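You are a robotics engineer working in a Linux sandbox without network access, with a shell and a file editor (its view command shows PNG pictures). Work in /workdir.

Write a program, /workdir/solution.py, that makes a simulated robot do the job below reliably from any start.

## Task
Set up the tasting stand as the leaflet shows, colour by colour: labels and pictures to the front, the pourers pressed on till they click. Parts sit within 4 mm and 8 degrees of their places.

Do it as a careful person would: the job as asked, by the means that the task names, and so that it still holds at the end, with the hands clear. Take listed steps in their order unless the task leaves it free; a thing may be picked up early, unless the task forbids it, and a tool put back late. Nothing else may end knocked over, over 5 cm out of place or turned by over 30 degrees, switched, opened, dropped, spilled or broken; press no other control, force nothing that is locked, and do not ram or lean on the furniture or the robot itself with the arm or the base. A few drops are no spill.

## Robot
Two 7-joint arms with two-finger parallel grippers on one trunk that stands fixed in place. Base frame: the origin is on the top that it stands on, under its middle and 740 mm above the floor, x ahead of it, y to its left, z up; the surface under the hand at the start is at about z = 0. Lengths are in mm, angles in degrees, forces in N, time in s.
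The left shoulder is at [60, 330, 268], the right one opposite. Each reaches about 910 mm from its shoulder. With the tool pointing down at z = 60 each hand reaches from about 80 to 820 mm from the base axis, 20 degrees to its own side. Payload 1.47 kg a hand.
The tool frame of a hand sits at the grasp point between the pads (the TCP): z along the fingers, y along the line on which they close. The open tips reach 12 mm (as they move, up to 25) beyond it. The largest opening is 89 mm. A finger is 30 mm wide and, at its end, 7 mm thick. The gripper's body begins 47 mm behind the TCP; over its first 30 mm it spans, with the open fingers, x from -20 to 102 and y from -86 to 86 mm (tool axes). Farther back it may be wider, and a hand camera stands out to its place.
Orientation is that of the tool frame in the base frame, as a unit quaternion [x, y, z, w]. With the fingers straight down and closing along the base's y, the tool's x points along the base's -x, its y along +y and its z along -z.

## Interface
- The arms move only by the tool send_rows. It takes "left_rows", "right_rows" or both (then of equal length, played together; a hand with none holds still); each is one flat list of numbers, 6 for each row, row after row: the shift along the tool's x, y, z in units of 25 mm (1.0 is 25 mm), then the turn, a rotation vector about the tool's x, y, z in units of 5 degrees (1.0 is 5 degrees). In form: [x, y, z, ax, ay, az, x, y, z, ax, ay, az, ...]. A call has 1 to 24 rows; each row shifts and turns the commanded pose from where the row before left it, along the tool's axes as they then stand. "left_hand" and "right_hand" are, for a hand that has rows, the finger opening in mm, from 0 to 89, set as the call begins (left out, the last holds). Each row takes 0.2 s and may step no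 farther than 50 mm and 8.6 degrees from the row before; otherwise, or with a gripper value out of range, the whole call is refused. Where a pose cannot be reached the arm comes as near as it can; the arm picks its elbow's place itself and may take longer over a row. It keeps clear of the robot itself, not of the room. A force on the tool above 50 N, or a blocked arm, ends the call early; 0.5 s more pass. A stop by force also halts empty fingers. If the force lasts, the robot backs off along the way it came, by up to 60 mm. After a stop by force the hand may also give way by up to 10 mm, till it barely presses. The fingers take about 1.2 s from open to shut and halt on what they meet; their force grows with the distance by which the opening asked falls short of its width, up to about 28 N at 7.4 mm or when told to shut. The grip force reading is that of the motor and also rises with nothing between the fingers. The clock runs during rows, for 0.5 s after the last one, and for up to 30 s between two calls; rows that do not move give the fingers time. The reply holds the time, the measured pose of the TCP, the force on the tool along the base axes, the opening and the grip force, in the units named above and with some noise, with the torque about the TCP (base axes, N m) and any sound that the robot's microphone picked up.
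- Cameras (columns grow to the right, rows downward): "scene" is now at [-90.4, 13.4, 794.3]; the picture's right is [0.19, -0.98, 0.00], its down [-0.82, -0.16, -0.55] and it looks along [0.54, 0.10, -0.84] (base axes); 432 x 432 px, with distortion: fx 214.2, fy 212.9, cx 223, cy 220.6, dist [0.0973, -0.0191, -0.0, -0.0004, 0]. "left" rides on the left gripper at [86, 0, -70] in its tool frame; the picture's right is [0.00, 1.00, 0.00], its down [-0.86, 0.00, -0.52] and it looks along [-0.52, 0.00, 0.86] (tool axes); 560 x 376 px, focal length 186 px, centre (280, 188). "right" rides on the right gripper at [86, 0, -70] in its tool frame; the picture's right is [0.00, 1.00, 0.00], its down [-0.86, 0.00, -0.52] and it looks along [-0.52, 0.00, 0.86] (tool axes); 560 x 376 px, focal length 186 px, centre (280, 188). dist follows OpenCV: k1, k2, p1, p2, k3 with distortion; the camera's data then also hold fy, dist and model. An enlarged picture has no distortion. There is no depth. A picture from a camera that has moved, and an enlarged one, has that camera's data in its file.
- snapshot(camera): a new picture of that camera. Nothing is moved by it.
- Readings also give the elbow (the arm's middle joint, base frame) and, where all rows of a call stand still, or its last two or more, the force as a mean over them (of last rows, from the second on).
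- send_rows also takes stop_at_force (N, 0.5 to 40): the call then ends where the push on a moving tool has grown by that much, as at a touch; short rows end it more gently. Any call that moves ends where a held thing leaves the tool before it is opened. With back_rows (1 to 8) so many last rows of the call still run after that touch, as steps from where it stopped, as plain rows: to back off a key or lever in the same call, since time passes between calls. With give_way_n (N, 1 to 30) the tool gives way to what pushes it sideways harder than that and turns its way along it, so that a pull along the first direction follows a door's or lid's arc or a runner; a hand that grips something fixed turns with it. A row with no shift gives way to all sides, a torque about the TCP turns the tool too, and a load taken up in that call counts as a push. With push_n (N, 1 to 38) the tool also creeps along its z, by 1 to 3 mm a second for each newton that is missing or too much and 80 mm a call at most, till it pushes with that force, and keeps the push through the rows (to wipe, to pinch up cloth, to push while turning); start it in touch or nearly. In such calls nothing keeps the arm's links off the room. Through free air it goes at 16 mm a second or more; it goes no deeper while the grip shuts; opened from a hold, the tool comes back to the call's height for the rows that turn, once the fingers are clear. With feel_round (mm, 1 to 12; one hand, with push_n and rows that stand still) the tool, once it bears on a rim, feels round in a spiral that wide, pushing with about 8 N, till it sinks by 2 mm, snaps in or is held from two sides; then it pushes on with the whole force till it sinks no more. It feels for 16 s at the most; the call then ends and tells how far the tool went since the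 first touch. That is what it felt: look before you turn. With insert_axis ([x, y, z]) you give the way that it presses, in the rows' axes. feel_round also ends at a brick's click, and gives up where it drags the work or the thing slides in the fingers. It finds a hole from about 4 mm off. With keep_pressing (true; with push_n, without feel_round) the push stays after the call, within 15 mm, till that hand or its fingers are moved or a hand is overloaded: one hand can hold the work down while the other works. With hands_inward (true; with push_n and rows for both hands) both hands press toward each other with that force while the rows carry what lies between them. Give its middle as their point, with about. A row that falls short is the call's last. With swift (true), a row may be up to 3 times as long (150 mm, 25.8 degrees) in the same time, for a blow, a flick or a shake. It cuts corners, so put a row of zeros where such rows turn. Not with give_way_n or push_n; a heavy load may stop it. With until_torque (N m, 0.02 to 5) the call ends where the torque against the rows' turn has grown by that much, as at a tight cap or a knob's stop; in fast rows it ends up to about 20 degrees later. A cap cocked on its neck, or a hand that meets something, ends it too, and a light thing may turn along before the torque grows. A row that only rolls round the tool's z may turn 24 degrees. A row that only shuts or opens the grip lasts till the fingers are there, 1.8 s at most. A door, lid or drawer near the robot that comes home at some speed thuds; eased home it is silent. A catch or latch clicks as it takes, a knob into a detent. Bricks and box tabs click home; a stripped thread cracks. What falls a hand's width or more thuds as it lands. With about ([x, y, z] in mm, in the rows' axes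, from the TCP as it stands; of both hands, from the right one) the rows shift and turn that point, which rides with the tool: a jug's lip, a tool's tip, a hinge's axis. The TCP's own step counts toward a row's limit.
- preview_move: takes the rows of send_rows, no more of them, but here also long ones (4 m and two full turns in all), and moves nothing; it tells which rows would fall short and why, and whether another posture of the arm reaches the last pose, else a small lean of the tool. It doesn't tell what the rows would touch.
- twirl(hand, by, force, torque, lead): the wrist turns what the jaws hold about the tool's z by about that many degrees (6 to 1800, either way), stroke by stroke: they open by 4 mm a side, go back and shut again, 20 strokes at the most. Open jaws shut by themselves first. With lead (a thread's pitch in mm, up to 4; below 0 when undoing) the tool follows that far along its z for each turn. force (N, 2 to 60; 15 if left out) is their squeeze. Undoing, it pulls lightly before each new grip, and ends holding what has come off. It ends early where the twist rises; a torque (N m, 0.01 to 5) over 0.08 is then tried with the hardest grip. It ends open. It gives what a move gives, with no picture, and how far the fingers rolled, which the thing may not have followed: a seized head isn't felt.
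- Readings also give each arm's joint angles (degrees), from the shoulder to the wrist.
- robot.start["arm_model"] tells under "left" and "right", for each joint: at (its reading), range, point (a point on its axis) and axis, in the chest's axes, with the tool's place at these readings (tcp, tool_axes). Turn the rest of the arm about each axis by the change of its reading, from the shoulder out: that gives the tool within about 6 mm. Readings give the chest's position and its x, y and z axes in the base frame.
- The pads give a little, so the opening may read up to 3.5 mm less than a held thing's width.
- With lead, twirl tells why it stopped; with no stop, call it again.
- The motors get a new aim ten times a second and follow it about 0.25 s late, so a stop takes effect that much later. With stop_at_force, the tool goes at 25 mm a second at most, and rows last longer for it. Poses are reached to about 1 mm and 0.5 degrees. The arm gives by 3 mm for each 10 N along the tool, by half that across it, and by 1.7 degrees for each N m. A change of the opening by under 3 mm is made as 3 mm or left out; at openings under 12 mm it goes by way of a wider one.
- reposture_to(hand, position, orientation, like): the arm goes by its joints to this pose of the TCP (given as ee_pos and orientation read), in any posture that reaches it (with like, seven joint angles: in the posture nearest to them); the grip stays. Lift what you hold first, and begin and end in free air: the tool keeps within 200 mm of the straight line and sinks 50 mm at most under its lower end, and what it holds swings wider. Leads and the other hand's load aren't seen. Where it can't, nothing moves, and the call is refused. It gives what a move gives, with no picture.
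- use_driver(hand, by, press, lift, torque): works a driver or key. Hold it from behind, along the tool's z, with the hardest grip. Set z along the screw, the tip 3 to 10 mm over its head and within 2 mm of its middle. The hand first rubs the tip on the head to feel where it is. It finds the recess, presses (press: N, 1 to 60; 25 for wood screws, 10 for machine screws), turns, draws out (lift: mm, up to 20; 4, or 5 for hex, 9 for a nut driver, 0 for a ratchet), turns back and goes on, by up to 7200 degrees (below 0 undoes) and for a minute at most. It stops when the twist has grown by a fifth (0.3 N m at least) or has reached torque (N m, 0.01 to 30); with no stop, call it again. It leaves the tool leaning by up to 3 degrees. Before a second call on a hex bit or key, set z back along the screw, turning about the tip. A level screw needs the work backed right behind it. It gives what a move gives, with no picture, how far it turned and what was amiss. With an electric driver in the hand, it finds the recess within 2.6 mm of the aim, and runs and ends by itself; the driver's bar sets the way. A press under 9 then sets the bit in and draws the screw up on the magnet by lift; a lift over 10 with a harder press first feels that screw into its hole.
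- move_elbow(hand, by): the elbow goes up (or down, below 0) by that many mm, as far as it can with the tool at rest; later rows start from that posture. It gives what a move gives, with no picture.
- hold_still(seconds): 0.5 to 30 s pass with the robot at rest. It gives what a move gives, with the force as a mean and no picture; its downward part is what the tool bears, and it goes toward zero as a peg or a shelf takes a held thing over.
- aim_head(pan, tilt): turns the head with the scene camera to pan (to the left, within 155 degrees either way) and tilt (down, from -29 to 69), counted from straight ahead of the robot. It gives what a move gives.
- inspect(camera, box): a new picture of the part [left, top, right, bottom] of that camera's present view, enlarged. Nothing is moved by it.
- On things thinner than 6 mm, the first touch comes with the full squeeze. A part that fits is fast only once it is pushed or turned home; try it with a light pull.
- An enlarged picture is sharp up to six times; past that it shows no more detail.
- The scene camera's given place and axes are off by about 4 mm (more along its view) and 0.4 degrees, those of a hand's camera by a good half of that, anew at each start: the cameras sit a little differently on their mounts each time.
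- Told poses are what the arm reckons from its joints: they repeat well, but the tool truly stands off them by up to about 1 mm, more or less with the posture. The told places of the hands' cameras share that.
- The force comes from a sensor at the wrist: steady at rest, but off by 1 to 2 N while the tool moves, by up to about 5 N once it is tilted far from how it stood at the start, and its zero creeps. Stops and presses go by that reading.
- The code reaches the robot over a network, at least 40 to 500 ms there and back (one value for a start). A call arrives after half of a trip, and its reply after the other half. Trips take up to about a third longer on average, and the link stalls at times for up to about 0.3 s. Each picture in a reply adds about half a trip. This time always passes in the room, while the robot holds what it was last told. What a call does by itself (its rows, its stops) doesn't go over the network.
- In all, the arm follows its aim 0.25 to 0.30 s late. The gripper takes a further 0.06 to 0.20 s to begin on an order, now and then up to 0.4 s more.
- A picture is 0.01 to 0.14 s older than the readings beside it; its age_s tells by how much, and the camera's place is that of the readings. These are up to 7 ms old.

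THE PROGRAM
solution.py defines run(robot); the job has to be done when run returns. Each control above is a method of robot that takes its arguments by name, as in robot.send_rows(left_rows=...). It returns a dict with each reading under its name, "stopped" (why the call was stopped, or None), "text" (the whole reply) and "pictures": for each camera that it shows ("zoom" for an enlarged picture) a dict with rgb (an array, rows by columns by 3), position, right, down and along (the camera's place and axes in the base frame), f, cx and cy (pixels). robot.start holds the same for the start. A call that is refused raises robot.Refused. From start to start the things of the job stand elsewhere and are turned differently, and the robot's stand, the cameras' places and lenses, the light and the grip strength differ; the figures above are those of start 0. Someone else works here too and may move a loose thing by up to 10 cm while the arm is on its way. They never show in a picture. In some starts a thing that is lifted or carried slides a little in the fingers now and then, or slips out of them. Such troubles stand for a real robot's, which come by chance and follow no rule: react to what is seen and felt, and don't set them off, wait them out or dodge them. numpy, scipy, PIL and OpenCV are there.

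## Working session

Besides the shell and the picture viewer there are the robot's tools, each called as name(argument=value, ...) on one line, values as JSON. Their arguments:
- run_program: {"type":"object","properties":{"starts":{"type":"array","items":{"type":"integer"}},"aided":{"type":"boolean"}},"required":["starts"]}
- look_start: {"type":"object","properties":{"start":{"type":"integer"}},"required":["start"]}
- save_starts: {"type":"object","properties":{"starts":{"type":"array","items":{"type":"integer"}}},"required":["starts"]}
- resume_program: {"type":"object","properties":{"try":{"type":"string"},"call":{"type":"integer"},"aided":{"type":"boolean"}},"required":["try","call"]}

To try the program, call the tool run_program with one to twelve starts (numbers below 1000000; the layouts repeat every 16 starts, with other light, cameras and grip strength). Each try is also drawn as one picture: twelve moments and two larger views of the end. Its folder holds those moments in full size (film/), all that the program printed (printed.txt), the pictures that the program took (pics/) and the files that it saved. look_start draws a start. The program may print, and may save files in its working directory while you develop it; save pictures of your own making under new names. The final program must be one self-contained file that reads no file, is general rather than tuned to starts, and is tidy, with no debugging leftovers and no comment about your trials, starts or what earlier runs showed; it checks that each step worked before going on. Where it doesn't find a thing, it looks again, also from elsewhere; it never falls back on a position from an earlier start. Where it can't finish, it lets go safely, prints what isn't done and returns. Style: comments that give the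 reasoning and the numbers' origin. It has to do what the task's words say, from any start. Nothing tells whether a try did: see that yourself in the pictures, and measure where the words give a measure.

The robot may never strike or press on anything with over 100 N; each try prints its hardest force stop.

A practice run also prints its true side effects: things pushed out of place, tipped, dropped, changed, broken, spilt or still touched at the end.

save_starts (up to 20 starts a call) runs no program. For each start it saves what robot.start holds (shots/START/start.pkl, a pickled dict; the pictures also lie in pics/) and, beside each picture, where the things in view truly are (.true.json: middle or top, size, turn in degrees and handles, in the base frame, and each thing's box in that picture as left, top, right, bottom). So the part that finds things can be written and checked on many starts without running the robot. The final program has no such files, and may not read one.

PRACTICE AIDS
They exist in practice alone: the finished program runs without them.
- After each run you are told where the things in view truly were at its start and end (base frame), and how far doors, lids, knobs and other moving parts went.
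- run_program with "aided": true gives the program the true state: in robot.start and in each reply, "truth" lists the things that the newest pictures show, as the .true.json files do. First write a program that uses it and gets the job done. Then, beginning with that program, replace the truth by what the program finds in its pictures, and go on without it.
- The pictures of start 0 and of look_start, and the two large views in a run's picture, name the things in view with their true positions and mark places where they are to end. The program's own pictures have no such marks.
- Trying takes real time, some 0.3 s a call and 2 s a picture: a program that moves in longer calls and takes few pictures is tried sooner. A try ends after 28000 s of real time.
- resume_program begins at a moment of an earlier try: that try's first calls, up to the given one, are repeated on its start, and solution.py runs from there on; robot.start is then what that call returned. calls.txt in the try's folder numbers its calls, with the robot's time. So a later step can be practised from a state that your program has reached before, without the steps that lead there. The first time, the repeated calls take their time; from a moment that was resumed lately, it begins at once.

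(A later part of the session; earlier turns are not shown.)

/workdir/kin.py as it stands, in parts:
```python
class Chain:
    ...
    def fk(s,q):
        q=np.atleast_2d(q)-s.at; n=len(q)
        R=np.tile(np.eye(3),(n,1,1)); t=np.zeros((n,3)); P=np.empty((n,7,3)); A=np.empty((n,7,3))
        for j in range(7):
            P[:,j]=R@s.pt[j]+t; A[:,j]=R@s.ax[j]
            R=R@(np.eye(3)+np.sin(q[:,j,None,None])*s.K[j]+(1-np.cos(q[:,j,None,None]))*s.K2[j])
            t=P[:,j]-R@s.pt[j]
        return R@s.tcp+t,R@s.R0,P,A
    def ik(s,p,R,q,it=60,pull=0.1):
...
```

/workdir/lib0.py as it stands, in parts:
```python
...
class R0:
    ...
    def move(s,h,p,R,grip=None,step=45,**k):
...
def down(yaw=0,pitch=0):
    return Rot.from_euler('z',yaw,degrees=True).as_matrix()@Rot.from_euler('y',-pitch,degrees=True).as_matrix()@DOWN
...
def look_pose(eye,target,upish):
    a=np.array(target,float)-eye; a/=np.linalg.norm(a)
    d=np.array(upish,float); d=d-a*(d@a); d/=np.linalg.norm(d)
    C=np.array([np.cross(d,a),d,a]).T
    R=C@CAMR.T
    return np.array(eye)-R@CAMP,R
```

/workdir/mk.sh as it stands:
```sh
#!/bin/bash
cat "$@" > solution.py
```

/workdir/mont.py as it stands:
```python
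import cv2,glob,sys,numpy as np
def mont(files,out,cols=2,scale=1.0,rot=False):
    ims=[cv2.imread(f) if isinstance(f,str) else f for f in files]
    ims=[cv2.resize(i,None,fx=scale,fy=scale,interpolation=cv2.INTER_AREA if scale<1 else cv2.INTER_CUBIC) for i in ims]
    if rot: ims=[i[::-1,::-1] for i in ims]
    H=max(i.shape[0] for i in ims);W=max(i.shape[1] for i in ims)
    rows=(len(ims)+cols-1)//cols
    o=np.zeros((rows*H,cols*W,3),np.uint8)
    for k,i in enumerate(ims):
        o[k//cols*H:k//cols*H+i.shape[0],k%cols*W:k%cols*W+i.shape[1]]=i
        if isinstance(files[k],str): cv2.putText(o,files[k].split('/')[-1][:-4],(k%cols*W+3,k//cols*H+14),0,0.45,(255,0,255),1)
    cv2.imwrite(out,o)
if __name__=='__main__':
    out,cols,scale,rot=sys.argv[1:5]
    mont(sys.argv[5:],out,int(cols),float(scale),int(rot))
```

run_program(starts=[0,1,2,3,4,5,6,7], aided=true)

```text
start 0: the program ran to its end; ended at 21 s after 39 calls; force stops 0; side effects: none; picture: runs/007_start0/film.png
truly, at the start (base frame, mm): tasting stand middle [419.0, 130.0, 19.0], turned -84.0 degrees; yellow sample bottle middle [661.0, 396.0, 18.0], turned -10.0 degrees; yellow liqueur cup middle [513.0, 414.0, 34.0], turned -30.0 degrees; yellow picture tile middle [218.0, -237.0, 30.0], turned -88.0 degrees; orange sample bottle middle [556.0, 580.0, 18.0], turned 99.0 degrees; orange liqueur cup middle [357.0, 333.0, 34.0], turned 146.0 degrees; orange picture tile middle [284.0, -144.0, 30.0], turned -88.0 degrees; green sample bottle middle [429.0, 333.0, 72.0], turned -125.0 degrees; green liqueur cup middle [422.0, 398.0, 34.0], turned 176.0 degrees; green picture tile middle [214.0, -147.0, 30.0], turned -88.0 degrees; blue sample bottle middle [653.0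, 346.0, 18.0], turned -5.0 degrees; blue liqueur cup middle [325.0, 435.0, 34.0], turned 76.0 degrees; blue picture tile middle [287.0, -234.0, 30.0], turned -88.0 degrees; black pourer middle [424.0, -138.0, 36.0], turned -88.0 degrees; black pourer middle [427.0, -228.0, 36.0], turned -88.0 degrees; black pourer middle [354.0, -141.0, 36.0], turned -88.0 degrees
truly, at the end (base frame, mm): tasting stand middle [419.0, 130.0, 19.0], turned -84.0 degrees; yellow sample bottle middle [661.0, 396.0, 18.0], turned -10.0 degrees; yellow liqueur cup middle [513.0, 414.0, 34.0], turned -30.0 degrees; yellow picture tile middle [218.0, -237.0, 30.0], turned -88.0 degrees; orange sample bottle middle [556.0, 580.0, 18.0], turned 99.0 degrees; orange liqueur cup middle [357.0, 333.0, 34.0], turned 146.0 degrees; orange picture tile middle [284.0, -144.0, 30.0], turned -88.0 degrees; green sample bottle middle [429.0, 333.0, 72.0], turned -125.0 degrees; green liqueur cup middle [422.0, 398.0, 34.0], turned 176.0 degrees; green picture tile middle [214.0, -147.0, 30.0], turned -88.0 degrees; blue sample bottle middle [653.0, 346.0, 18.0], turned -5.0 degrees; blue liqueur cup middle [325.0, 435.0, 34.0], turned 76.0 degrees; blue picture tile middle [287.0, -234.0, 30.0], turned -88.0 degrees; black pourer middle [424.0, -138.0, 36.0], turned -88.0 degrees; black pourer middle [427.0, -228.0, 36.0], turned -88.0 degrees; black pourer middle [354.0, -141.0, 36.0], turned -88.0 degrees
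right [ 330. -300.  470.] stopped (right hand): the arm was blocked (forearm on something outside); the commanded pose is now the measured one [-22.5, -67.4, 14.8, 142.3, 12.8, 82.5, 64.6] 5.8
left [330.  60. 450.] None [36.3, -53.2, 7.1, 152.2, 8.4, 47.2, -5.9] 9.3
left [450. 200. 440.] None [15.7, -45.6, 4.4, 150.4, -6.4, 41.8, 8.7] 11.1
left [330. 450. 440.] None [-16.6, -76.8, -3.0, 161.5, -9.2, 61.1, 9.1] 13.2
left [300. 300. 450.] None [4.3, -86.8, 1.2, 158.6, 2.1, 76.9, -2.0] 14.9
right [ 330. -300.  450.] stopped (right hand): the arm was blocked (forearm on something outside); the commanded pose is now the measured one [-22.0, -70.1, 14.1, 144.7, 13.5, 81.2, 50.7] 17.6
right [ 400. -120.  440.] stopped (right hand): the arm was blocked (forearm on something outside); the commanded pose is now the measured one [-21.3, -68.8, 14.7, 145.4, 14.1, 77.7, 42.0] 20.0

start 1: the program ran to its end; ended at 37 s after 39 calls; force stops 0; side effects: none; picture: runs/007_start1/film.png
truly, at the start (base frame, mm): tasting stand middle [323.0, -92.0, 19.0], turned -63.0 degrees; yellow sample bottle middle [327.0, 279.0, 72.0], turned -77.0 degrees; yellow liqueur cup middle [253.0, 199.0, 34.0], turned 174.0 degrees; yellow picture tile middle [304.0, -455.0, 30.0], turned -69.0 degrees; orange sample bottle middle [383.0, 416.0, 18.0], turned 102.0 degrees; orange liqueur cup middle [219.0, 117.0, 34.0], turned -98.0 degrees; orange picture tile middle [338.0, -346.0, 30.0], turned -69.0 degrees; green sample bottle middle [354.0, 164.0, 72.0], turned -126.0 degrees; green liqueur cup middle [259.0, 263.0, 34.0], turned -77.0 degrees; green picture tile middle [272.0, -370.0, 30.0], turned -69.0 degrees; blue sample bottle middle [410.0, 235.0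, 72.0], turned -177.0 degrees; blue liqueur cup middle [169.0, 245.0, 34.0], turned -167.0 degrees; blue picture tile middle [369.0, -430.0, 30.0], turned -69.0 degrees; black pourer middle [469.0, -296.0, 36.0], turned -69.0 degrees; black pourer middle [500.0, -380.0, 36.0], turned -69.0 degrees; black pourer middle [403.0, -321.0, 36.0], turned -69.0 degrees
truly, at the end (base frame, mm): tasting stand middle [323.0, -92.0, 19.0], turned -63.0 degrees; yellow sample bottle middle [327.0, 279.0, 72.0], turned -77.0 degrees; yellow liqueur cup middle [253.0, 199.0, 34.0], turned 174.0 degrees; yellow picture tile middle [304.0, -455.0, 30.0], turned -69.0 degrees; orange sample bottle middle [383.0, 416.0, 18.0], turned 102.0 degrees; orange liqueur cup middle [219.0, 117.0, 34.0], turned -98.0 degrees; orange picture tile middle [338.0, -346.0, 30.0], turned -69.0 degrees; green sample bottle middle [354.0, 164.0, 72.0], turned -126.0 degrees; green liqueur cup middle [259.0, 263.0, 34.0], turned -77.0 degrees; green picture tile middle [272.0, -370.0, 30.0], turned -69.0 degrees; blue sample bottle middle [410.0, 235.0, 72.0], turned -177.0 degrees; blue liqueur cup middle [169.0, 245.0, 34.0], turned -167.0 degrees; blue picture tile middle [369.0, -430.0, 30.0], turned -69.0 degrees; black pourer middle [469.0, -296.0, 36.0], turned -69.0 degrees; black pourer middle [500.0, -380.0, 36.0], turned -69.0 degrees; black pourer middle [403.0, -321.0, 36.0], turned -69.0 degrees
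right [ 330. -300.  470.] None [4.5, -80.9, 1.4, 158.1, 1.3, 66.7, -0.8] 8.0
left [330.  60. 450.] None [36.4, -53.4, 6.9, 152.4, 8.2, 47.0, -5.8] 11.6
left [450. 200. 440.] None [16.0, -45.5, 4.1, 150.5, -6.7, 41.6, 8.8] 16.2
left [330. 450. 440.] None [-16.7, -76.7, -3.1, 161.5, -9.2, 61.1, 9.1] 20.8
left [300. 300. 450.] None [4.5, -86.7, 0.9, 158.5, 2.0, 77.2, -2.5] 25.4
right [ 330. -300.  450.] None [4.8, -79.5, 0.7, 157.9, 1.4, 70.4, -1.3] 29.5
right [ 400. -120.  440.] None [26.7, -47.4, 5.1, 148.7, 1.4, 48.9, 0.8] 34.4

start 2: the program ran to its end; ended at 23 s after 39 calls; force stops 0; side effects: none; picture: runs/007_start2/film.png
truly, at the start (base frame, mm): tasting stand middle [287.0, -112.0, 19.0], turned -122.0 degrees; yellow sample bottle middle [241.0, 191.0, 72.0], turned -55.0 degrees; yellow picture tile middle [387.0, -449.0, 30.0], turned -60.0 degrees; orange sample bottle middle [280.0, 334.0, 72.0], turned 54.0 degrees; orange liqueur cup middle [114.0, 129.0, 34.0], turned -15.0 degrees; orange picture tile middle [403.0, -336.0, 30.0], turned -60.0 degrees; green sample bottle middle [352.0, 112.0, 18.0], turned -55.0 degrees; green picture tile middle [342.0, -371.0, 30.0], turned -60.0 degrees; blue sample bottle middle [310.0, 213.0, 72.0], turned 44.0 degrees; blue picture tile middle [448.0, -414.0, 30.0], turned -60.0 degrees; black pourer middle [524.0, -266.0, 36.0], turned -60.0 degrees; black pourer middle [569.0, -344.0, 36.0], turned -60.0 degrees; black pourer middle [438.0, -343.0, 20.0], turned -145.0 degrees; black pourer middle [508.0, -379.0, 36.0], turned -60.0 degrees; pourer board middle [460.0, -355.0, 10.0], turned -60.0 degrees; leaflet middle [556.0, 47.0, 133.0], turned -54.0 degrees
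truly, at the end (base frame, mm): tasting stand middle [287.0, -112.0, 19.0], turned -122.0 degrees; yellow sample bottle middle [241.0, 191.0, 72.0], turned -55.0 degrees; yellow liqueur cup middle [183.0, 145.0, 34.0], turned -57.0 degrees; yellow picture tile middle [387.0, -449.0, 30.0], turned -60.0 degrees; orange sample bottle middle [280.0, 334.0, 72.0], turned 54.0 degrees; orange liqueur cup middle [114.0, 129.0, 34.0], turned -15.0 degrees; orange picture tile middle [403.0, -336.0, 30.0], turned -60.0 degrees; green sample bottle middle [352.0, 112.0, 18.0], turned -55.0 degrees; green liqueur cup middle [157.0, 233.0, 34.0], turned 150.0 degrees; green picture tile middle [342.0, -371.0, 30.0], turned -60.0 degrees; blue sample bottle middle [310.0, 213.0, 72.0], turned 44.0 degrees; blue liqueur cup middle [12.0, 235.0, 18.0], turned -136.0 degrees; blue picture tile middle [448.0, -414.0, 30.0], turned -60.0 degrees; black pourer middle [524.0, -266.0, 36.0], turned -60.0 degrees; black pourer middle [569.0, -344.0, 36.0], turned -60.0 degrees; black pourer middle [438.0, -343.0, 20.0], turned -145.0 degrees
right [ 330. -300.  470.] None [4.3, -80.4, 1.4, 157.8, 1.4, 66.8, -0.6] 9.5
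left [330.  60. 450.] stopped (left hand): the arm was blocked (forearm on something outside); the commanded pose is now the measured one [41.1, -26.6, 6.1, 121.2, 4.1, 69.2, -69.9] 11.7
left [450. 200. 440.] None [15.9, -45.4, 4.2, 150.4, -6.6, 41.7, 8.8] 14.7
left [330. 450. 440.] None [-16.7, -76.9, -3.2, 161.8, -9.2, 60.8, 8.9] 16.9
left [300. 300. 450.] None [4.4, -86.9, 1.0, 158.6, 2.2, 77.0, -2.3] 18.8
right [ 330. -300.  450.] None [4.7, -79.5, 0.7, 157.9, 1.4, 70.4, -1.2] 20.4
right [ 400. -120.  440.] None [26.5, -47.3, 5.4, 148.4, 1.2, 49.1, 0.9] 22.6

start 3: the program ran to its end; ended at 30 s after 39 calls; force stops 0; side effects: none; picture: runs/007_start3/film.png
truly, at the start (base frame, mm): tasting stand middle [336.0, 45.0, 19.0], turned -78.0 degrees; yellow sample bottle middle [356.0, 526.0, 18.0], turned 175.0 degrees; yellow liqueur cup middle [362.0, 361.0, 34.0], turned -147.0 degrees; yellow picture tile middle [216.0, -267.0, 30.0], turned -108.0 degrees; orange sample bottle middle [563.0, 417.0, 72.0], turned 33.0 degrees; orange liqueur cup middle [241.0, 337.0, 18.0], turned 85.0 degrees; orange picture tile middle [311.0, -203.0, 30.0], turned -108.0 degrees; green sample bottle middle [468.0, 304.0, 72.0], turned -91.0 degrees; green liqueur cup middle [396.0, 431.0, 34.0], turned -88.0 degrees; green picture tile middle [245.0, -181.0, 30.0], turned -108.0 degrees; blue sample bottle middle [665.0, 271.0, 18.0], turned 169.0 degrees; blue liqueur cup middle [342.0, 263.0, 34.0], turned 11.0 degrees; blue picture tile middle [283.0, -289.0, 30.0], turned -108.0 degrees; black pourer middle [444.0, -248.0, 36.0], turned -108.0 degrees; black pourer middle [415.0, -333.0, 36.0], turned -108.0 degrees; black pourer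 middle [398.0, -238.0, 23.0], turned 45.0 degrees
truly, at the end (base frame, mm): tasting stand middle [336.0, 45.0, 19.0], turned -78.0 degrees; yellow sample bottle middle [356.0, 526.0, 18.0], turned 175.0 degrees; yellow liqueur cup middle [362.0, 361.0, 34.0], turned -147.0 degrees; yellow picture tile middle [216.0, -267.0, 30.0], turned -108.0 degrees; orange sample bottle middle [563.0, 417.0, 72.0], turned 33.0 degrees; orange liqueur cup middle [241.0, 337.0, 18.0], turned 85.0 degrees; orange picture tile middle [311.0, -203.0, 30.0], turned -108.0 degrees; green sample bottle middle [468.0, 304.0, 72.0], turned -91.0 degrees; green liqueur cup middle [396.0, 431.0, 34.0], turned -88.0 degrees; green picture tile middle [245.0, -181.0, 30.0], turned -108.0 degrees; blue sample bottle middle [665.0, 271.0, 18.0], turned 169.0 degrees; blue liqueur cup middle [342.0, 263.0, 34.0], turned 11.0 degrees; blue picture tile middle [283.0, -289.0, 30.0], turned -108.0 degrees; black pourer middle [444.0, -248.0, 36.0], turned -108.0 degrees; black pourer middle [415.0, -333.0, 36.0], turned -108.0 degrees; black pourer middle [398.0, -238.0, 23.0], turned 45.0 degrees
right [ 330. -300.  470.] stopped (right hand): the arm was blocked (forearm on something outside); the commanded pose is now the measured one [-12.3, -74.0, 9.3, 149.6, 9.1, 75.4, 31.8] 7.3
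left [330.  60. 450.] None [36.4, -53.3, 7.1, 152.3, 8.1, 46.9, -5.8] 10.8
left [450. 200. 440.] None [16.0, -45.3, 4.0, 150.2, -6.5, 42.0, 8.6] 13.9
left [330. 450. 440.] None [-16.7, -76.5, -2.9, 161.5, -9.1, 61.0, 9.1] 17.3
left [300. 300. 450.] None [4.3, -86.9, 1.1, 158.6, 2.1, 77.0, -2.3] 20.4
right [ 330. -300.  450.] stopped (right hand): the arm was blocked (forearm on something outside); the commanded pose is now the measured one [-12.0, -75.3, 8.7, 151.2, 9.6, 74.9, 22.3] 24.3
right [ 400. -120.  440.] stopped (right hand): the arm was blocked (forearm on something outside); the commanded pose is now the measured one [-11.9, -72.8, 9.8, 150.7, 11.3, 72.6, 17.2] 28.1

start 4: the program ran to its end; ended at 23 s after 39 calls; force stops 0; side effects: none; picture: runs/007_start4/film.png
truly, at the start (base frame, mm): tasting stand middle [318.0, 23.0, 19.0], turned -10.0 degrees; yellow sample bottle middle [351.0, 329.0, 72.0], turned -131.0 degrees; yellow liqueur cup middle [443.0, 405.0, 34.0], turned -56.0 degrees; yellow picture tile middle [252.0, -276.0, 30.0], turned -86.0 degrees; orange sample bottle middle [317.0, 391.0, 72.0], turned 143.0 degrees; orange liqueur cup middle [249.0, 269.0, 34.0], turned 93.0 degrees; orange picture tile middle [316.0, -181.0, 30.0], turned -86.0 degrees; green sample bottle middle [456.0, 195.0, 18.0], turned 107.0 degrees; green picture tile middle [246.0, -186.0, 30.0], turned -86.0 degrees; blue sample bottle middle [589.0, 346.0, 18.0], turned 1.0 degrees; blue picture tile middle [322.0, -271.0, 30.0], turned -86.0 degrees; black pourer middle [436.0, -181.0, 23.0], turned 93.0 degrees; black pourer middle [462.0, -261.0, 36.0], turned -86.0 degrees; black pourer middle [385.0, -176.0, 36.0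], turned -86.0 degrees; black pourer middle [392.0, -266.0, 36.0], turned -86.0 degrees; leaflet middle [628.0, 79.0, 133.0], turned -83.0 degrees
truly, at the end (base frame, mm): tasting stand middle [318.0, 23.0, 19.0], turned -10.0 degrees; yellow sample bottle middle [351.0, 329.0, 72.0], turned -131.0 degrees; yellow liqueur cup middle [443.0, 405.0, 34.0], turned -56.0 degrees; yellow picture tile middle [252.0, -276.0, 30.0], turned -86.0 degrees; orange sample bottle middle [317.0, 391.0, 72.0], turned 143.0 degrees; orange liqueur cup middle [249.0, 269.0, 34.0], turned 93.0 degrees; orange picture tile middle [316.0, -181.0, 30.0], turned -86.0 degrees; green sample bottle middle [456.0, 195.0, 18.0], turned 107.0 degrees; green liqueur cup middle [165.0, 348.0, 18.0], turned -105.0 degrees; green picture tile middle [246.0, -186.0, 30.0], turned -86.0 degrees; blue sample bottle middle [589.0, 346.0, 18.0], turned 1.0 degrees; blue liqueur cup middle [236.0, 492.0, 18.0], turned -174.0 degrees; blue picture tile middle [322.0, -271.0, 30.0], turned -86.0 degrees; black pourer middle [436.0, -181.0, 23.0], turned 93.0 degrees; black pourer middle [462.0, -261.0, 36.0], turned -86.0 degrees; black pourer middle [385.0, -176.0, 36.0], turned -86.0 degrees
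right [ 330. -300.  470.] None [4.3, -80.8, 1.3, 158.0, 1.5, 66.7, -0.8] 8.3
left [330.  60. 450.] None [36.1, -53.4, 7.4, 152.3, 8.4, 47.1, -5.5] 11.6
left [450. 200. 440.] None [15.9, -45.3, 4.1, 150.1, -6.2, 42.0, 8.2] 13.6
left [330. 450. 440.] None [-16.6, -76.7, -3.0, 161.6, -9.3, 61.0, 9.1] 15.7
left [300. 300. 450.] None [4.4, -86.8, 1.1, 158.5, 2.2, 77.1, -2.2] 17.6
right [ 330. -300.  450.] None [4.6, -79.5, 0.8, 157.9, 1.5, 70.5, -1.4] 19.2
right [ 400. -120.  440.] stopped (right hand): the arm was blocked (forearm on something outside); the commanded pose is now the measured one [10.4, -65.0, 4.8, 153.4, 4.2, 61.2, -3.0] 21.9

start 5: the program ran to its end; ended at 26 s after 39 calls; force stops 0; side effects: none; picture: runs/007_start5/film.png
truly, at the start (base frame, mm): tasting stand middle [315.0, 91.0, 19.0], turned 34.0 degrees; yellow sample bottle middle [637.0, 452.0, 18.0], turned -4.0 degrees; yellow liqueur cup middle [376.0, 359.0, 34.0], turned 52.0 degrees; orange sample bottle middle [351.0, 244.0, 46.0], turned 6.0 degrees; orange picture tile middle [292.0, -194.0, 30.0], turned -96.0 degrees; green sample bottle middle [533.0, 368.0, 72.0], turned -170.0 degrees; green liqueur cup middle [367.0, 450.0, 34.0], turned 29.0 degrees; blue sample bottle middle [483.0, 201.0, 18.0], turned 95.0 degrees; blue liqueur cup middle [219.0, 451.0, 18.0], turned -38.0 degrees; blue picture tile middle [283.0, -283.0, 30.0], turned -96.0 degrees; black pourer middle [432.0, -207.0, 36.0], turned -96.0 degrees; black pourer middle [423.0, -297.0, 36.0], turned -96.0 degrees; black pourer middle [349.0, -220.0, 23.0], turned -48.0 degrees; black pourer middle [353.0, -290.0, 36.0], turned -96.0 degrees; leaflet middle [618.0, 51.0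, 133.0], turned -93.0 degrees; pourer board middle [328.0, -242.0, 10.0], turned -96.0 degrees
truly, at the end (base frame, mm): tasting stand middle [315.0, 91.0, 19.0], turned 34.0 degrees; yellow sample bottle middle [637.0, 452.0, 18.0], turned -4.0 degrees; yellow liqueur cup middle [376.0, 359.0, 34.0], turned 52.0 degrees; yellow picture tile middle [214.0, -276.0, 30.0], turned -96.0 degrees; orange sample bottle middle [351.0, 244.0, 46.0], turned 6.0 degrees; orange liqueur cup middle [205.0, 314.0, 18.0], turned 81.0 degrees; orange picture tile middle [292.0, -194.0, 30.0], turned -96.0 degrees; green sample bottle middle [533.0, 368.0, 72.0], turned -170.0 degrees; green liqueur cup middle [367.0, 450.0, 34.0], turned 29.0 degrees; green picture tile middle [223.0, -187.0, 30.0], turned -96.0 degrees; blue sample bottle middle [483.0, 201.0, 18.0], turned 95.0 degrees; blue liqueur cup middle [219.0, 451.0, 18.0], turned -38.0 degrees; blue picture tile middle [283.0, -283.0, 30.0], turned -96.0 degrees; black pourer middle [432.0, -207.0, 36.0], turned -96.0 degrees; black pourer middle [423.0, -297.0, 36.0], turned -96.0 degrees; black pourer middle [349.0, -220.0, 23.0], turned -48.0 degrees
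right [ 330. -300.  470.] stopped (right hand): the arm was blocked (forearm on something outside); the commanded pose is now the measured one [-16.3, -72.6, 11.4, 147.3, 10.4, 77.9, 41.0] 7.5
left [330.  60. 450.] None [36.1, -53.2, 7.3, 152.3, 8.2, 46.8, -5.6] 10.9
left [450. 200. 440.] None [15.9, -45.5, 4.4, 150.3, -6.5, 41.8, 8.4] 13.8
left [330. 450. 440.] None [-16.5, -76.5, -2.9, 161.5, -9.3, 61.0, 9.3] 16.9
left [300. 300. 450.] None [4.5, -86.6, 1.0, 158.6, 2.0, 76.9, -2.2] 19.0
right [ 330. -300.  450.] stopped (right hand): the arm was blocked (forearm on something outside); the commanded pose is now the measured one [-15.8, -74.2, 11.0, 149.3, 10.7, 76.6, 30.3] 22.0
right [ 400. -120.  440.] stopped (right hand): the arm was blocked (forearm on something outside); the commanded pose is now the measured one [-16.6, -72.4, 12.0, 148.8, 12.9, 75.2, 24.7] 24.7

start 6: the program ran to its end; ended at 27 s after 39 calls; force stops 0; side effects: none; picture: runs/007_start6/film.png
truly, at the start (base frame, mm): tasting stand middle [261.0, 117.0, 19.0], turned -65.0 degrees; yellow sample bottle middle [319.0, 469.0, 72.0], turned -85.0 degrees; yellow liqueur cup middle [265.0, 332.0, 34.0], turned -158.0 degrees; yellow picture tile middle [165.0, -227.0, 30.0], turned -94.0 degrees; orange sample bottle middle [373.0, 616.0, 18.0], turned -77.0 degrees; orange liqueur cup middle [203.0, 357.0, 34.0], turned -3.0 degrees; orange picture tile middle [241.0, -143.0, 30.0], turned -94.0 degrees; green sample bottle middle [336.0, 364.0, 72.0], turned -86.0 degrees; green liqueur cup middle [372.0, 470.0, 34.0], turned -174.0 degrees; green picture tile middle [172.0, -138.0, 30.0], turned -94.0 degrees; blue sample bottle middle [522.0, 411.0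, 18.0], turned -85.0 degrees; blue picture tile middle [235.0, -232.0, 30.0], turned -94.0 degrees; black pourer middle [364.0, -170.0, 23.0], turned 135.0 degrees; black pourer middle [375.0, -243.0, 36.0], turned -94.0 degrees; black pourer middle [294.0, -163.0, 23.0], turned -43.0 degrees; black pourer middle [305.0, -238.0, 36.0], turned -94.0 degrees
truly, at the end (base frame, mm): tasting stand middle [261.0, 117.0, 19.0], turned -65.0 degrees; yellow sample bottle middle [319.0, 469.0, 72.0], turned -85.0 degrees; yellow liqueur cup middle [265.0, 332.0, 34.0], turned -158.0 degrees; yellow picture tile middle [165.0, -227.0, 30.0], turned -94.0 degrees; orange sample bottle middle [373.0, 616.0, 18.0], turned -77.0 degrees; orange liqueur cup middle [203.0, 357.0, 34.0], turned -3.0 degrees; orange picture tile middle [241.0, -143.0, 30.0], turned -94.0 degrees; green sample bottle middle [336.0, 364.0, 72.0], turned -86.0 degrees; green liqueur cup middle [372.0, 470.0, 34.0], turned -174.0 degrees; green picture tile middle [172.0, -138.0, 30.0], turned -94.0 degrees; blue sample bottle middle [522.0, 411.0, 18.0], turned -85.0 degrees; blue liqueur cup middle [95.0, 429.0, 18.0], turned 99.0 degrees; blue picture tile middle [235.0, -232.0, 30.0], turned -94.0 degrees; black pourer middle [364.0, -170.0, 23.0], turned 135.0 degrees; black pourer middle [375.0, -243.0, 36.0], turned -94.0 degrees; black pourer middle [294.0, -163.0, 23.0], turned -43.0 degrees
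right [ 330. -300.  470.] stopped (right hand): the arm was blocked (forearm on something outside); the commanded pose is now the measured one [-10.8, -73.6, 8.8, 149.7, 8.4, 75.0, 31.2] 7.3
left [330.  60. 450.] None [36.2, -53.2, 7.2, 152.1, 8.2, 47.2, -5.8] 10.7
left [450. 200. 440.] None [15.7, -45.6, 4.3, 150.5, -6.3, 41.6, 8.2] 13.4
left [330. 450. 440.] None [-16.6, -76.5, -3.0, 161.4, -9.1, 61.1, 8.9] 16.4
left [300. 300. 450.] None [4.4, -87.0, 1.1, 158.7, 2.1, 77.0, -2.5] 19.1
right [ 330. -300.  450.] stopped (right hand): the arm was blocked (forearm on something outside); the commanded pose is now the measured one [-10.2, -75.4, 8.5, 151.9, 8.5, 73.8, 19.8] 22.6
right [ 400. -120.  440.] stopped (right hand): the arm was blocked (forearm on something outside); the commanded pose is now the measured one [-10.2, -73.0, 9.7, 151.3, 10.2, 71.6, 15.3] 26.0

start 7: the program ran to its end; ended at 30 s after 39 calls; force stops 0; side effects: none; picture: runs/007_start7/film.png
truly, at the start (base frame, mm): tasting stand middle [245.0, 99.0, 19.0], turned 4.0 degrees; yellow sample bottle middle [364.0, 421.0, 72.0], turned 17.0 degrees; yellow liqueur cup middle [266.0, 350.0, 34.0], turned -83.0 degrees; yellow picture tile middle [202.0, -245.0, 30.0], turned -85.0 degrees; orange sample bottle middle [527.0, 468.0, 18.0], turned -87.0 degrees; orange picture tile middle [265.0, -150.0, 30.0], turned -85.0 degrees; green sample bottle middle [352.0, 481.0, 72.0], turned -105.0 degrees; green picture tile middle [195.0, -155.0, 30.0], turned -85.0 degrees; blue sample bottle middle [298.0, 426.0, 72.0], turned -16.0 degrees; blue picture tile middle [272.0, -239.0, 30.0], turned -85.0 degrees; black pourer middle [404.0, -138.0, 36.0], turned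 -85.0 degrees; black pourer middle [412.0, -228.0, 36.0], turned -85.0 degrees; black pourer middle [335.0, -144.0, 36.0], turned -85.0 degrees; black pourer middle [342.0, -234.0, 36.0], turned -85.0 degrees; leaflet middle [556.0, 113.0, 133.0], turned -85.0 degrees; pourer board middle [308.0, -191.0, 10.0], turned -85.0 degrees
truly, at the end (base frame, mm): tasting stand middle [245.0, 99.0, 19.0], turned 4.0 degrees; yellow sample bottle middle [364.0, 421.0, 72.0], turned 17.0 degrees; yellow liqueur cup middle [266.0, 350.0, 34.0], turned -83.0 degrees; yellow picture tile middle [202.0, -245.0, 30.0], turned -85.0 degrees; orange sample bottle middle [527.0, 468.0, 18.0], turned -87.0 degrees; orange liqueur cup middle [156.0, 397.0, 34.0], turned 15.0 degrees; orange picture tile middle [265.0, -150.0, 30.0], turned -85.0 degrees; green sample bottle middle [352.0, 481.0, 72.0], turned -105.0 degrees; green liqueur cup middle [215.0, 467.0, 34.0], turned 146.0 degrees; green picture tile middle [195.0, -155.0, 30.0], turned -85.0 degrees; blue sample bottle middle [298.0, 426.0, 72.0], turned -16.0 degrees; blue liqueur cup middle [93.0, 472.0, 18.0], turned -93.0 degrees; blue picture tile middle [272.0, -239.0, 30.0], turned -85.0 degrees; black pourer middle [404.0, -138.0, 36.0], turned -85.0 degrees; black pourer middle [412.0, -228.0, 36.0], turned -85.0 degrees; black pourer middle [335.0, -144.0, 36.0], turned -85.0 degrees
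right [ 330. -300.  470.] stopped (right hand): the arm was blocked (forearm on something outside); the commanded pose is now the measured one [0.5, -78.1, 3.6, 155.2, 2.8, 69.4, 11.2] 6.9
left [330.  60. 450.] None [36.2, -53.2, 7.2, 152.2, 8.0, 47.1, -5.5] 10.4
left [450. 200. 440.] None [15.7, -45.3, 4.4, 150.2, -6.4, 41.9, 8.4] 13.7
left [330. 450. 440.] None [-16.6, -76.8, -3.1, 161.6, -9.3, 61.0, 9.1] 17.2
left [300. 300. 450.] None [4.4, -86.8, 1.0, 158.4, 2.1, 77.2, -2.2] 20.6
right [ 330. -300.  450.] stopped (right hand): the arm was blocked (forearm on something outside); the commanded pose is now the measured one [-2.9, -78.5, 5.2, 155.3, 5.1, 69.7, 7.0] 24.4
right [ 400. -120.  440.] stopped (right hand): the arm was blocked; the commanded pose is now the measured one [0.8, -73.8, 5.2, 154.3, 4.4, 66.7, 6.2] 27.6
```

```bash
cd /workdir; ls runs/007_start2/film runs/007_start5/film; python3 -c "
import cv2
from mont import mont
a=[cv2.imread(f'runs/007_start{s}/film.png')[600:1000,120:520] for s in (0,3,6,7)]
b=[cv2.imread(f'shots/{s}/pics/000_scene.png') for s in (4,5,10,11,12,13)]
print([x.shape for x in b])
mont(b,'v/a.png',3,1.2)
"
```

```text
runs/007_start2/film:
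00_0s.png
01_0s.png
02_10s.png
03_10s.png
04_10s.png
05_15s.png
06_15s.png
07_20s.png
08_20s.png
09_20s.png
10_23s.png
11_23s.png

runs/007_start5/film:
00_0s.png
01_0s.png
02_8s.png
03_8s.png
04_14s.png
05_14s.png
06_19s.png
07_19s.png
08_25s.png
09_25s.png
10_26s.png
11_26s.png
[(432, 432, 3), (432, 432, 3), (432, 432, 3), (432, 432, 3), (432, 432, 3), (432, 432, 3)]
```

View /workdir/v/a.png

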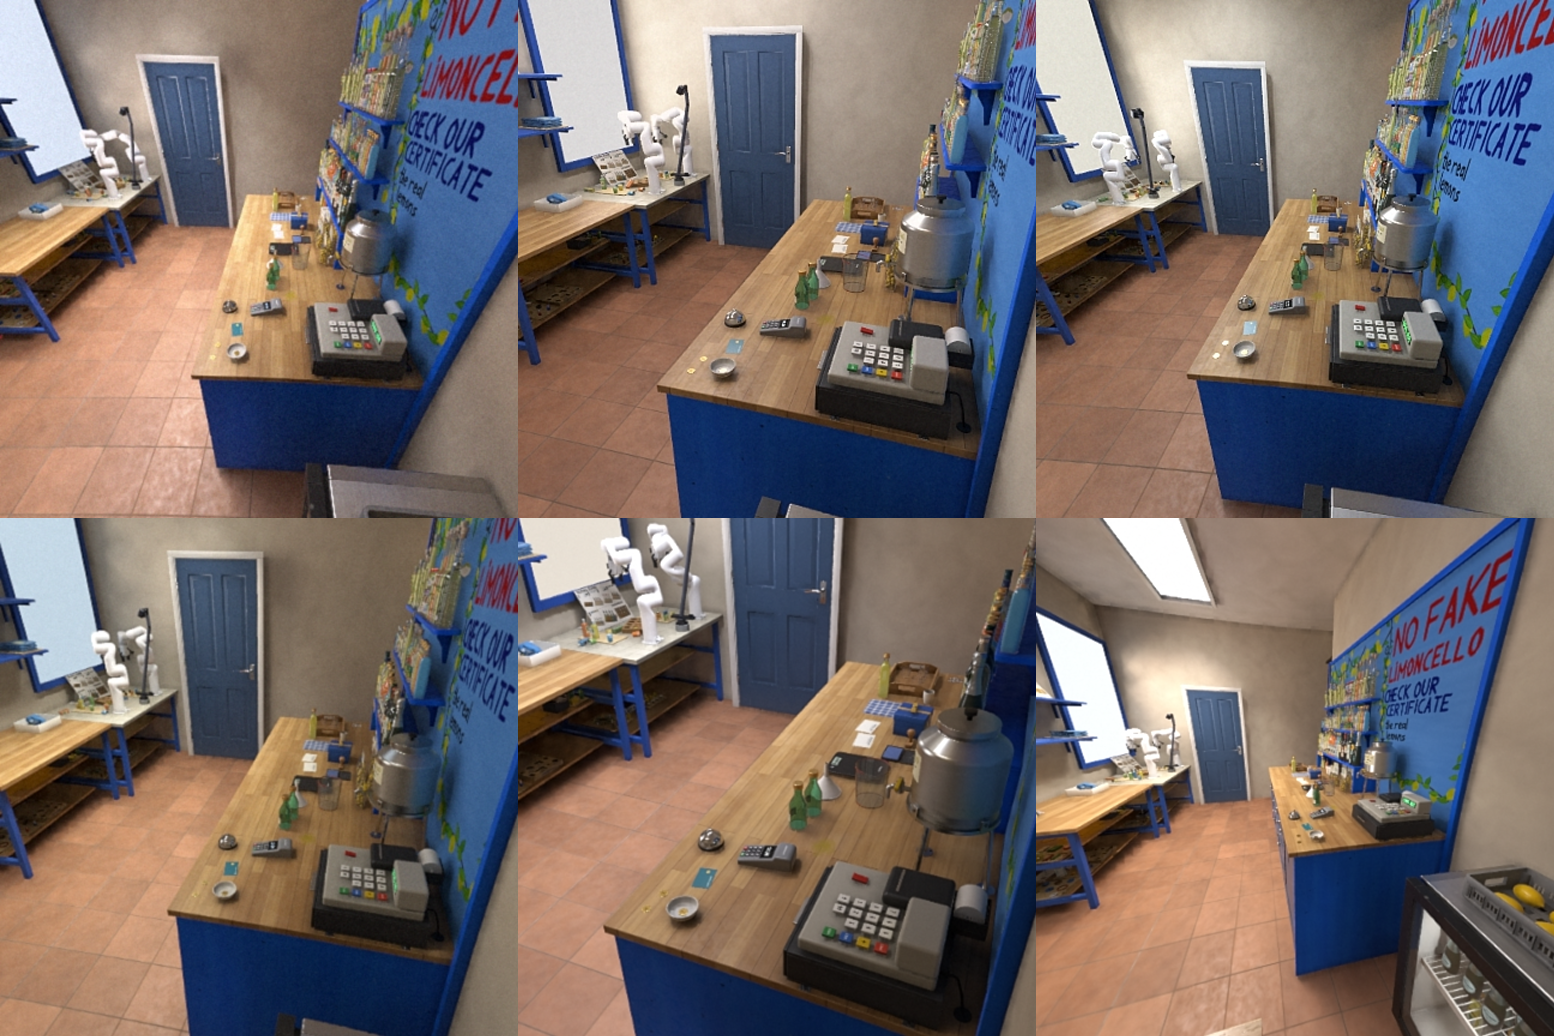

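```bash
cd /workdir; head -5 runs/007_start2/calls.txt; cat > e1.py <<'E'
def run(robot):
    print(robot.start['text'])
    c=robot.snapshot(camera='scene')['pictures']['scene']
    for P in ([100,100,450],):
        d=np.array(P)-c['position']; z=d@c['along']
        u=c['cx']+c['f']*d@c['right']/z; v=c['cy']+c['f']*d@c['down']/z
        robot.inspect(camera='scene',box=[int(u-45),int(v-45),int(u+45),int(v+45)])
    robot.snapshot(camera='left');robot.snapshot(camera='right')
E
./mk.sh lib0.py kin.py e1.py
```

```text
1 3.6 s send_rows
2 4.8 s send_rows
3 9.5 s reposture_to
4 11.7 s reposture_to
5 11.8 s snapshot
```

resume_program(try="runs/007_start2", call=4)

```text
start 2: the program ran to its end; ended at 12 s after 4 calls; force stops 0; side effects: none; picture: runs/008_start2/film.png
truly, at the start (base frame, mm): tasting stand middle [287.0, -112.0, 19.0], turned -122.0 degrees; yellow sample bottle middle [241.0, 191.0, 72.0], turned -55.0 degrees; yellow picture tile middle [387.0, -449.0, 30.0], turned -60.0 degrees; orange sample bottle middle [280.0, 334.0, 72.0], turned 54.0 degrees; orange liqueur cup middle [114.0, 129.0, 34.0], turned -15.0 degrees; orange picture tile middle [403.0, -336.0, 30.0], turned -60.0 degrees; green sample bottle middle [352.0, 112.0, 18.0], turned -55.0 degrees; green picture tile middle [342.0, -371.0, 30.0], turned -60.0 degrees; blue sample bottle middle [310.0, 213.0, 72.0], turned 44.0 degrees; blue picture tile middle [448.0, -414.0, 30.0], turned -60.0 degrees; black pourer middle [524.0, -266.0, 36.0], turned -60.0 degrees; black pourer middle [569.0, -344.0, 36.0], turned -60.0 degrees; black pourer middle [438.0, -343.0, 20.0], turned -145.0 degrees; black pourer middle [508.0, -379.0, 36.0],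 turned -60.0 degrees; pourer board middle [460.0, -355.0, 10.0], turned -60.0 degrees; leaflet middle [556.0, 47.0, 133.0], turned -54.0 degrees
truly, at the end (base frame, mm): tasting stand middle [287.0, -112.0, 19.0], turned -122.0 degrees; yellow sample bottle middle [241.0, 191.0, 72.0], turned -55.0 degrees; yellow liqueur cup middle [183.0, 145.0, 34.0], turned -57.0 degrees; yellow picture tile middle [387.0, -449.0, 30.0], turned -60.0 degrees; orange sample bottle middle [280.0, 334.0, 72.0], turned 54.0 degrees; orange liqueur cup middle [114.0, 129.0, 34.0], turned -15.0 degrees; orange picture tile middle [403.0, -336.0, 30.0], turned -60.0 degrees; green sample bottle middle [352.0, 112.0, 18.0], turned -55.0 degrees; green liqueur cup middle [157.0, 233.0, 34.0], turned 150.0 degrees; green picture tile middle [342.0, -371.0, 30.0], turned -60.0 degrees; blue sample bottle middle [310.0, 213.0, 72.0], turned 44.0 degrees; blue liqueur cup middle [12.0, 235.0, 18.0], turned -136.0 degrees; blue picture tile middle [448.0, -414.0, 30.0], turned -60.0 degrees; black pourer middle [524.0, -266.0, 36.0], turned -60.0 degrees; black pourer middle [569.0, -344.0, 36.0], turned -60.0 degrees; black pourer middle [438.0, -343.0, 20.0], turned -145.0 degrees
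clock: 11.7
left_ee_pos: [324.2, 21.6, 386.1]
left_orientation: [-0.525, 0.839, -0.139, 0.018]
left_force: [0.0, 0.0, 0.1]
left_ft_torque: [0.04, 0.01, 0.03]
left_grip_width: 88.7
left_finger_force: 0.0
left_joint angles: [41.1, -26.6, 6.1, 121.2, 4.1, 69.2, -69.9]
left_elbow: [-6.9, 380.9, 553.0]
right_ee_pos: [301.6, -303.6, 362.9]
right_orientation: [0.951, 0.046, 0.306, -0.011]
right_force: [0.4, 0.0, -0.5]
right_ft_torque: [0.0, 0.01, -0.02]
right_grip_width: 88.7
right_finger_force: 0.1
right_joint angles: [4.4, -80.4, 1.4, 157.8, 1.4, 66.8, -0.6]
right_elbow: [-218.9, -349.8, 368.8]
the left forearm leant on something, up to 37 N
chest position: [-0.0, 0.1, 268.1]
chest axes: [[1.0, 0.0, 0.0], [0.0, 1.0, 0.0], [0.0, 0.0, 1.0]]
stops so far: 1
stopped (left hand): the arm was blocked (forearm on something outside); the commanded pose is now the measured one
```

```bash
cd /workdir; ls runs/008_start2/pics; python3 mont.py v/a.png 2 1.3 0 $(ls runs/008_start2/pics/*.png | tail -4)
```

```text
006_scene.json
006_scene.png
007_zoom.json
007_zoom.png
008_left.json
008_left.png
009_right.json
009_right.png
```

View /workdir/v/a.png

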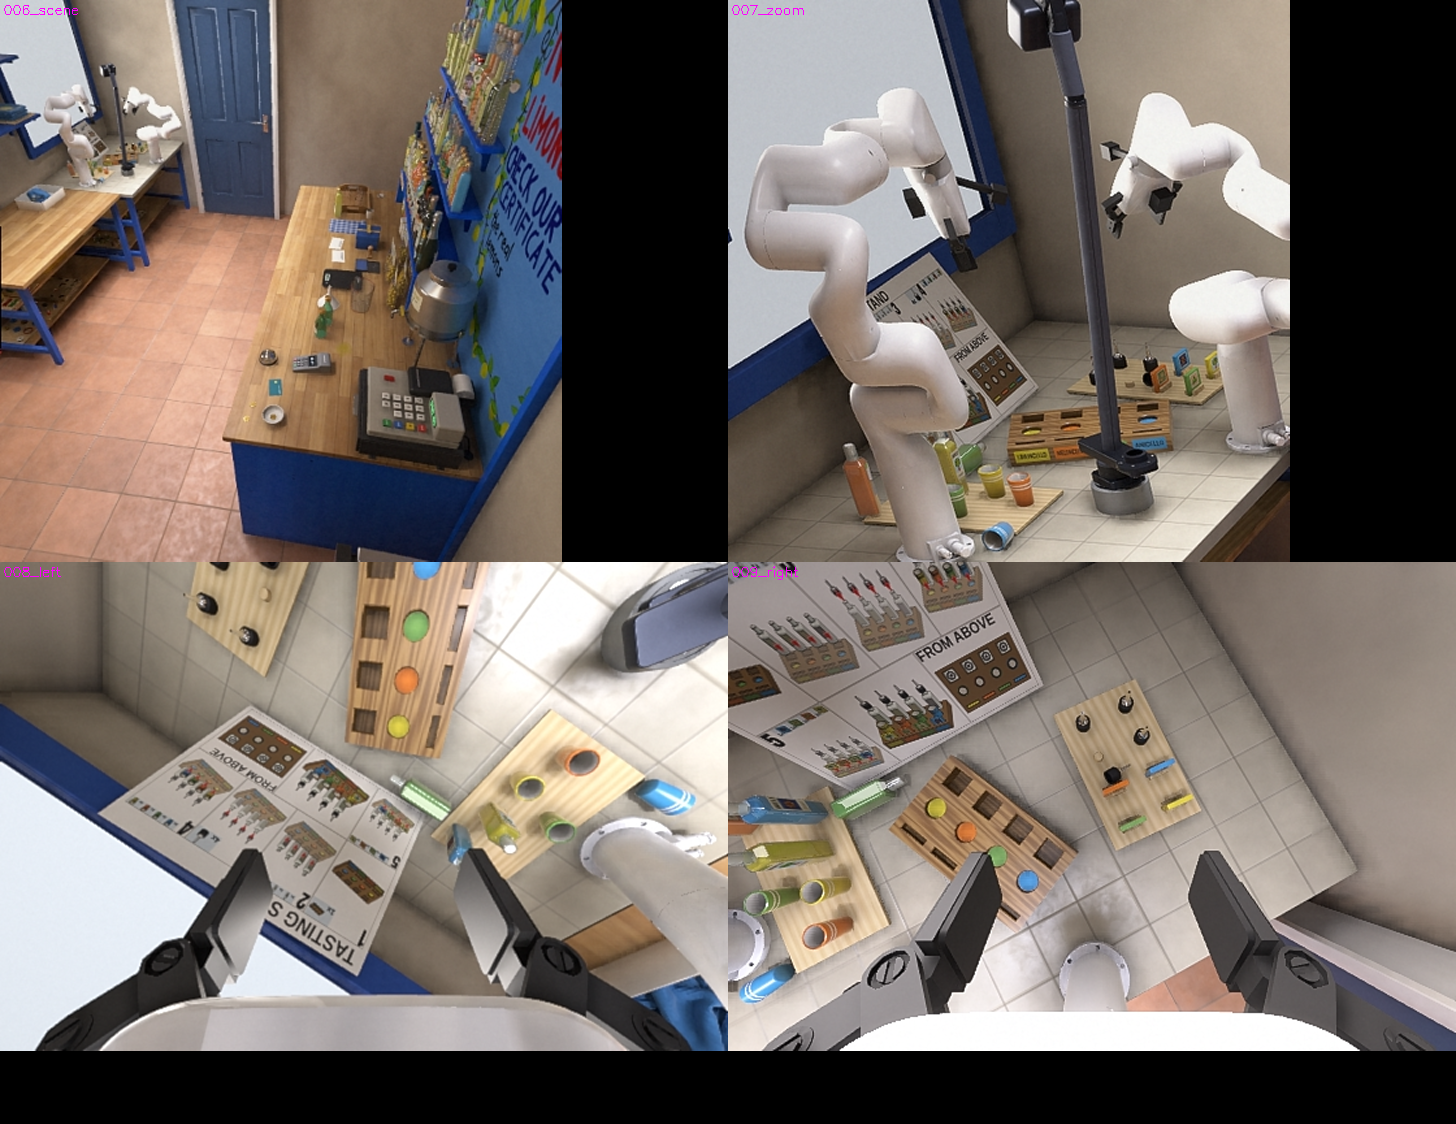

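```bash
cd /workdir; cat > e1.py <<'E'
def run(robot):
    r=R0(robot)
    r.move('left',[380,200,400],down(0,0))
    def goq(h,q):
        ch=Chain(robot.start,h); p,R,_,_=ch.fk(np.radians(q))
        o=robot.reposture_to(hand=h,position=list(p[0]),orientation=list(Rot.from_matrix(R[0]).as_quat()),like=list(map(float,q)))
        print(h,o['stopped'],o[h+'_joint angles'])
    def view(h,eye,tgt,up,q0):
        ch=Chain(robot.start,h); eye=np.array(eye,float)
        p,R=look_pose(eye,tgt,up)
        q1,e=ch.ik(p,R,np.radians(q0),it=150)
        try:
            o=robot.reposture_to(hand=h,position=list(p),orientation=list(Rot.from_matrix(R).as_quat()),like=list(np.degrees(q1[0])))
        except robot.Refused as ex: print('refused',h,eye,ex,e); return
        print(h,eye,o['stopped'],o[h+'_joint angles'],o['clock'])
        robot.snapshot(camera=h)
    goq('right',[10,0,0,90,0,90,-90])
    view('left',[200,150,420],[250,-330,400],[0,0,-1],[0,-20,0,100,90,90,-90])
    view('left',[600,-100,450],[60,-330,400],[0,0,-1],[30,20,0,100,60,70,0])
    robot.aim_head(pan=-60,tilt=45); robot.snapshot(camera='scene')
    robot.aim_head(pan=-110,tilt=45); robot.snapshot(camera='scene')
    view('left',[450,450,450],[500,1000,450],[0,0,-1],[0,0,0,100,-90,90,90])
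    view('left',[200,500,500],[500,1000,450],[0,0,-1],[0,0,0,100,-90,90,90])
    goq('left',[30,0,0,90,0,90,-90])
    robot.aim_head(pan=55,tilt=25); robot.snapshot(camera='scene')
E
./mk.sh lib0.py kin.py e1.py
```

```text
(no output)
```

run_program(starts=[0])

```text
start 0: the program ran to its end; ended at 18 s after 13 calls; force stops 0; side effects: none; picture: runs/009_start0/film.png
truly, at the start (base frame, mm): tasting stand middle [419.0, 130.0, 19.0], turned -84.0 degrees; yellow sample bottle middle [661.0, 396.0, 18.0], turned -10.0 degrees; yellow liqueur cup middle [513.0, 414.0, 34.0], turned -30.0 degrees; yellow picture tile middle [218.0, -237.0, 30.0], turned -88.0 degrees; orange sample bottle middle [556.0, 580.0, 18.0], turned 99.0 degrees; orange liqueur cup middle [357.0, 333.0, 34.0], turned 146.0 degrees; orange picture tile middle [284.0, -144.0, 30.0], turned -88.0 degrees; green sample bottle middle [429.0, 333.0, 72.0], turned -125.0 degrees; green liqueur cup middle [422.0, 398.0, 34.0], turned 176.0 degrees; green picture tile middle [214.0, -147.0, 30.0], turned -88.0 degrees; blue sample bottle middle [653.0, 346.0, 18.0], turned -5.0 degrees; blue liqueur cup middle [325.0, 435.0, 34.0], turned 76.0 degrees; blue picture tile middle [287.0, -234.0, 30.0], turned -88.0 degrees; black pourer middle [424.0, -138.0, 36.0], turned -88.0 degrees; black pourer middle [427.0, -228.0, 36.0], turned -88.0 degrees; black pourer middle [354.0, -141.0, 36.0], turned -88.0 degrees
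truly, at the end (base frame, mm): tasting stand middle [419.0, 130.0, 19.0], turned -84.0 degrees; yellow sample bottle middle [661.0, 396.0, 18.0], turned -10.0 degrees; yellow liqueur cup middle [513.0, 414.0, 34.0], turned -30.0 degrees; yellow picture tile middle [218.0, -237.0, 30.0], turned -88.0 degrees; orange sample bottle middle [556.0, 580.0, 18.0], turned 99.0 degrees; orange liqueur cup middle [357.0, 333.0, 34.0], turned 146.0 degrees; orange picture tile middle [284.0, -144.0, 30.0], turned -88.0 degrees; green sample bottle middle [429.0, 333.0, 72.0], turned -125.0 degrees; green liqueur cup middle [422.0, 398.0, 34.0], turned 176.0 degrees; green picture tile middle [214.0, -147.0, 30.0], turned -88.0 degrees; blue sample bottle middle [653.0, 346.0, 18.0], turned -5.0 degrees; blue liqueur cup middle [325.0, 435.0, 34.0], turned 76.0 degrees; blue picture tile middle [287.0, -234.0, 30.0], turned -88.0 degrees; black pourer middle [424.0, -138.0, 36.0], turned -88.0 degrees; black pourer middle [427.0, -228.0, 36.0], turned -88.0 degrees; black pourer middle [354.0, -141.0, 36.0], turned -88.0 degrees
right None [1.8, 0.0, 8.2, 90.0, 0.1, 90.0, -90.2]
refused left [200. 150. 420.] it found no way there; nothing moved [0.3953714]
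refused left [ 600. -100.  450.] it found no way there; nothing moved [0.5]
refused left [450. 450. 450.] it found no way there; nothing moved [1.21427961e-15]
refused left [200. 500. 500.] it found no way there; nothing moved [1.12560348e-15]
left None [28.4, 0.1, 1.5, 89.9, 0.0, 90.1, -90.2]
```

```bash
cd /workdir; ls runs/009_start0/pics/*.png; python3 mont.py v/a.png 3 1 0 $(ls runs/009_start0/pics/*.png | tail -n +4)
```

```text
runs/009_start0/pics/000_left.png
runs/009_start0/pics/000_right.png
runs/009_start0/pics/000_scene.png
runs/009_start0/pics/007_scene.png
runs/009_start0/pics/009_scene.png
runs/009_start0/pics/015_scene.png
```

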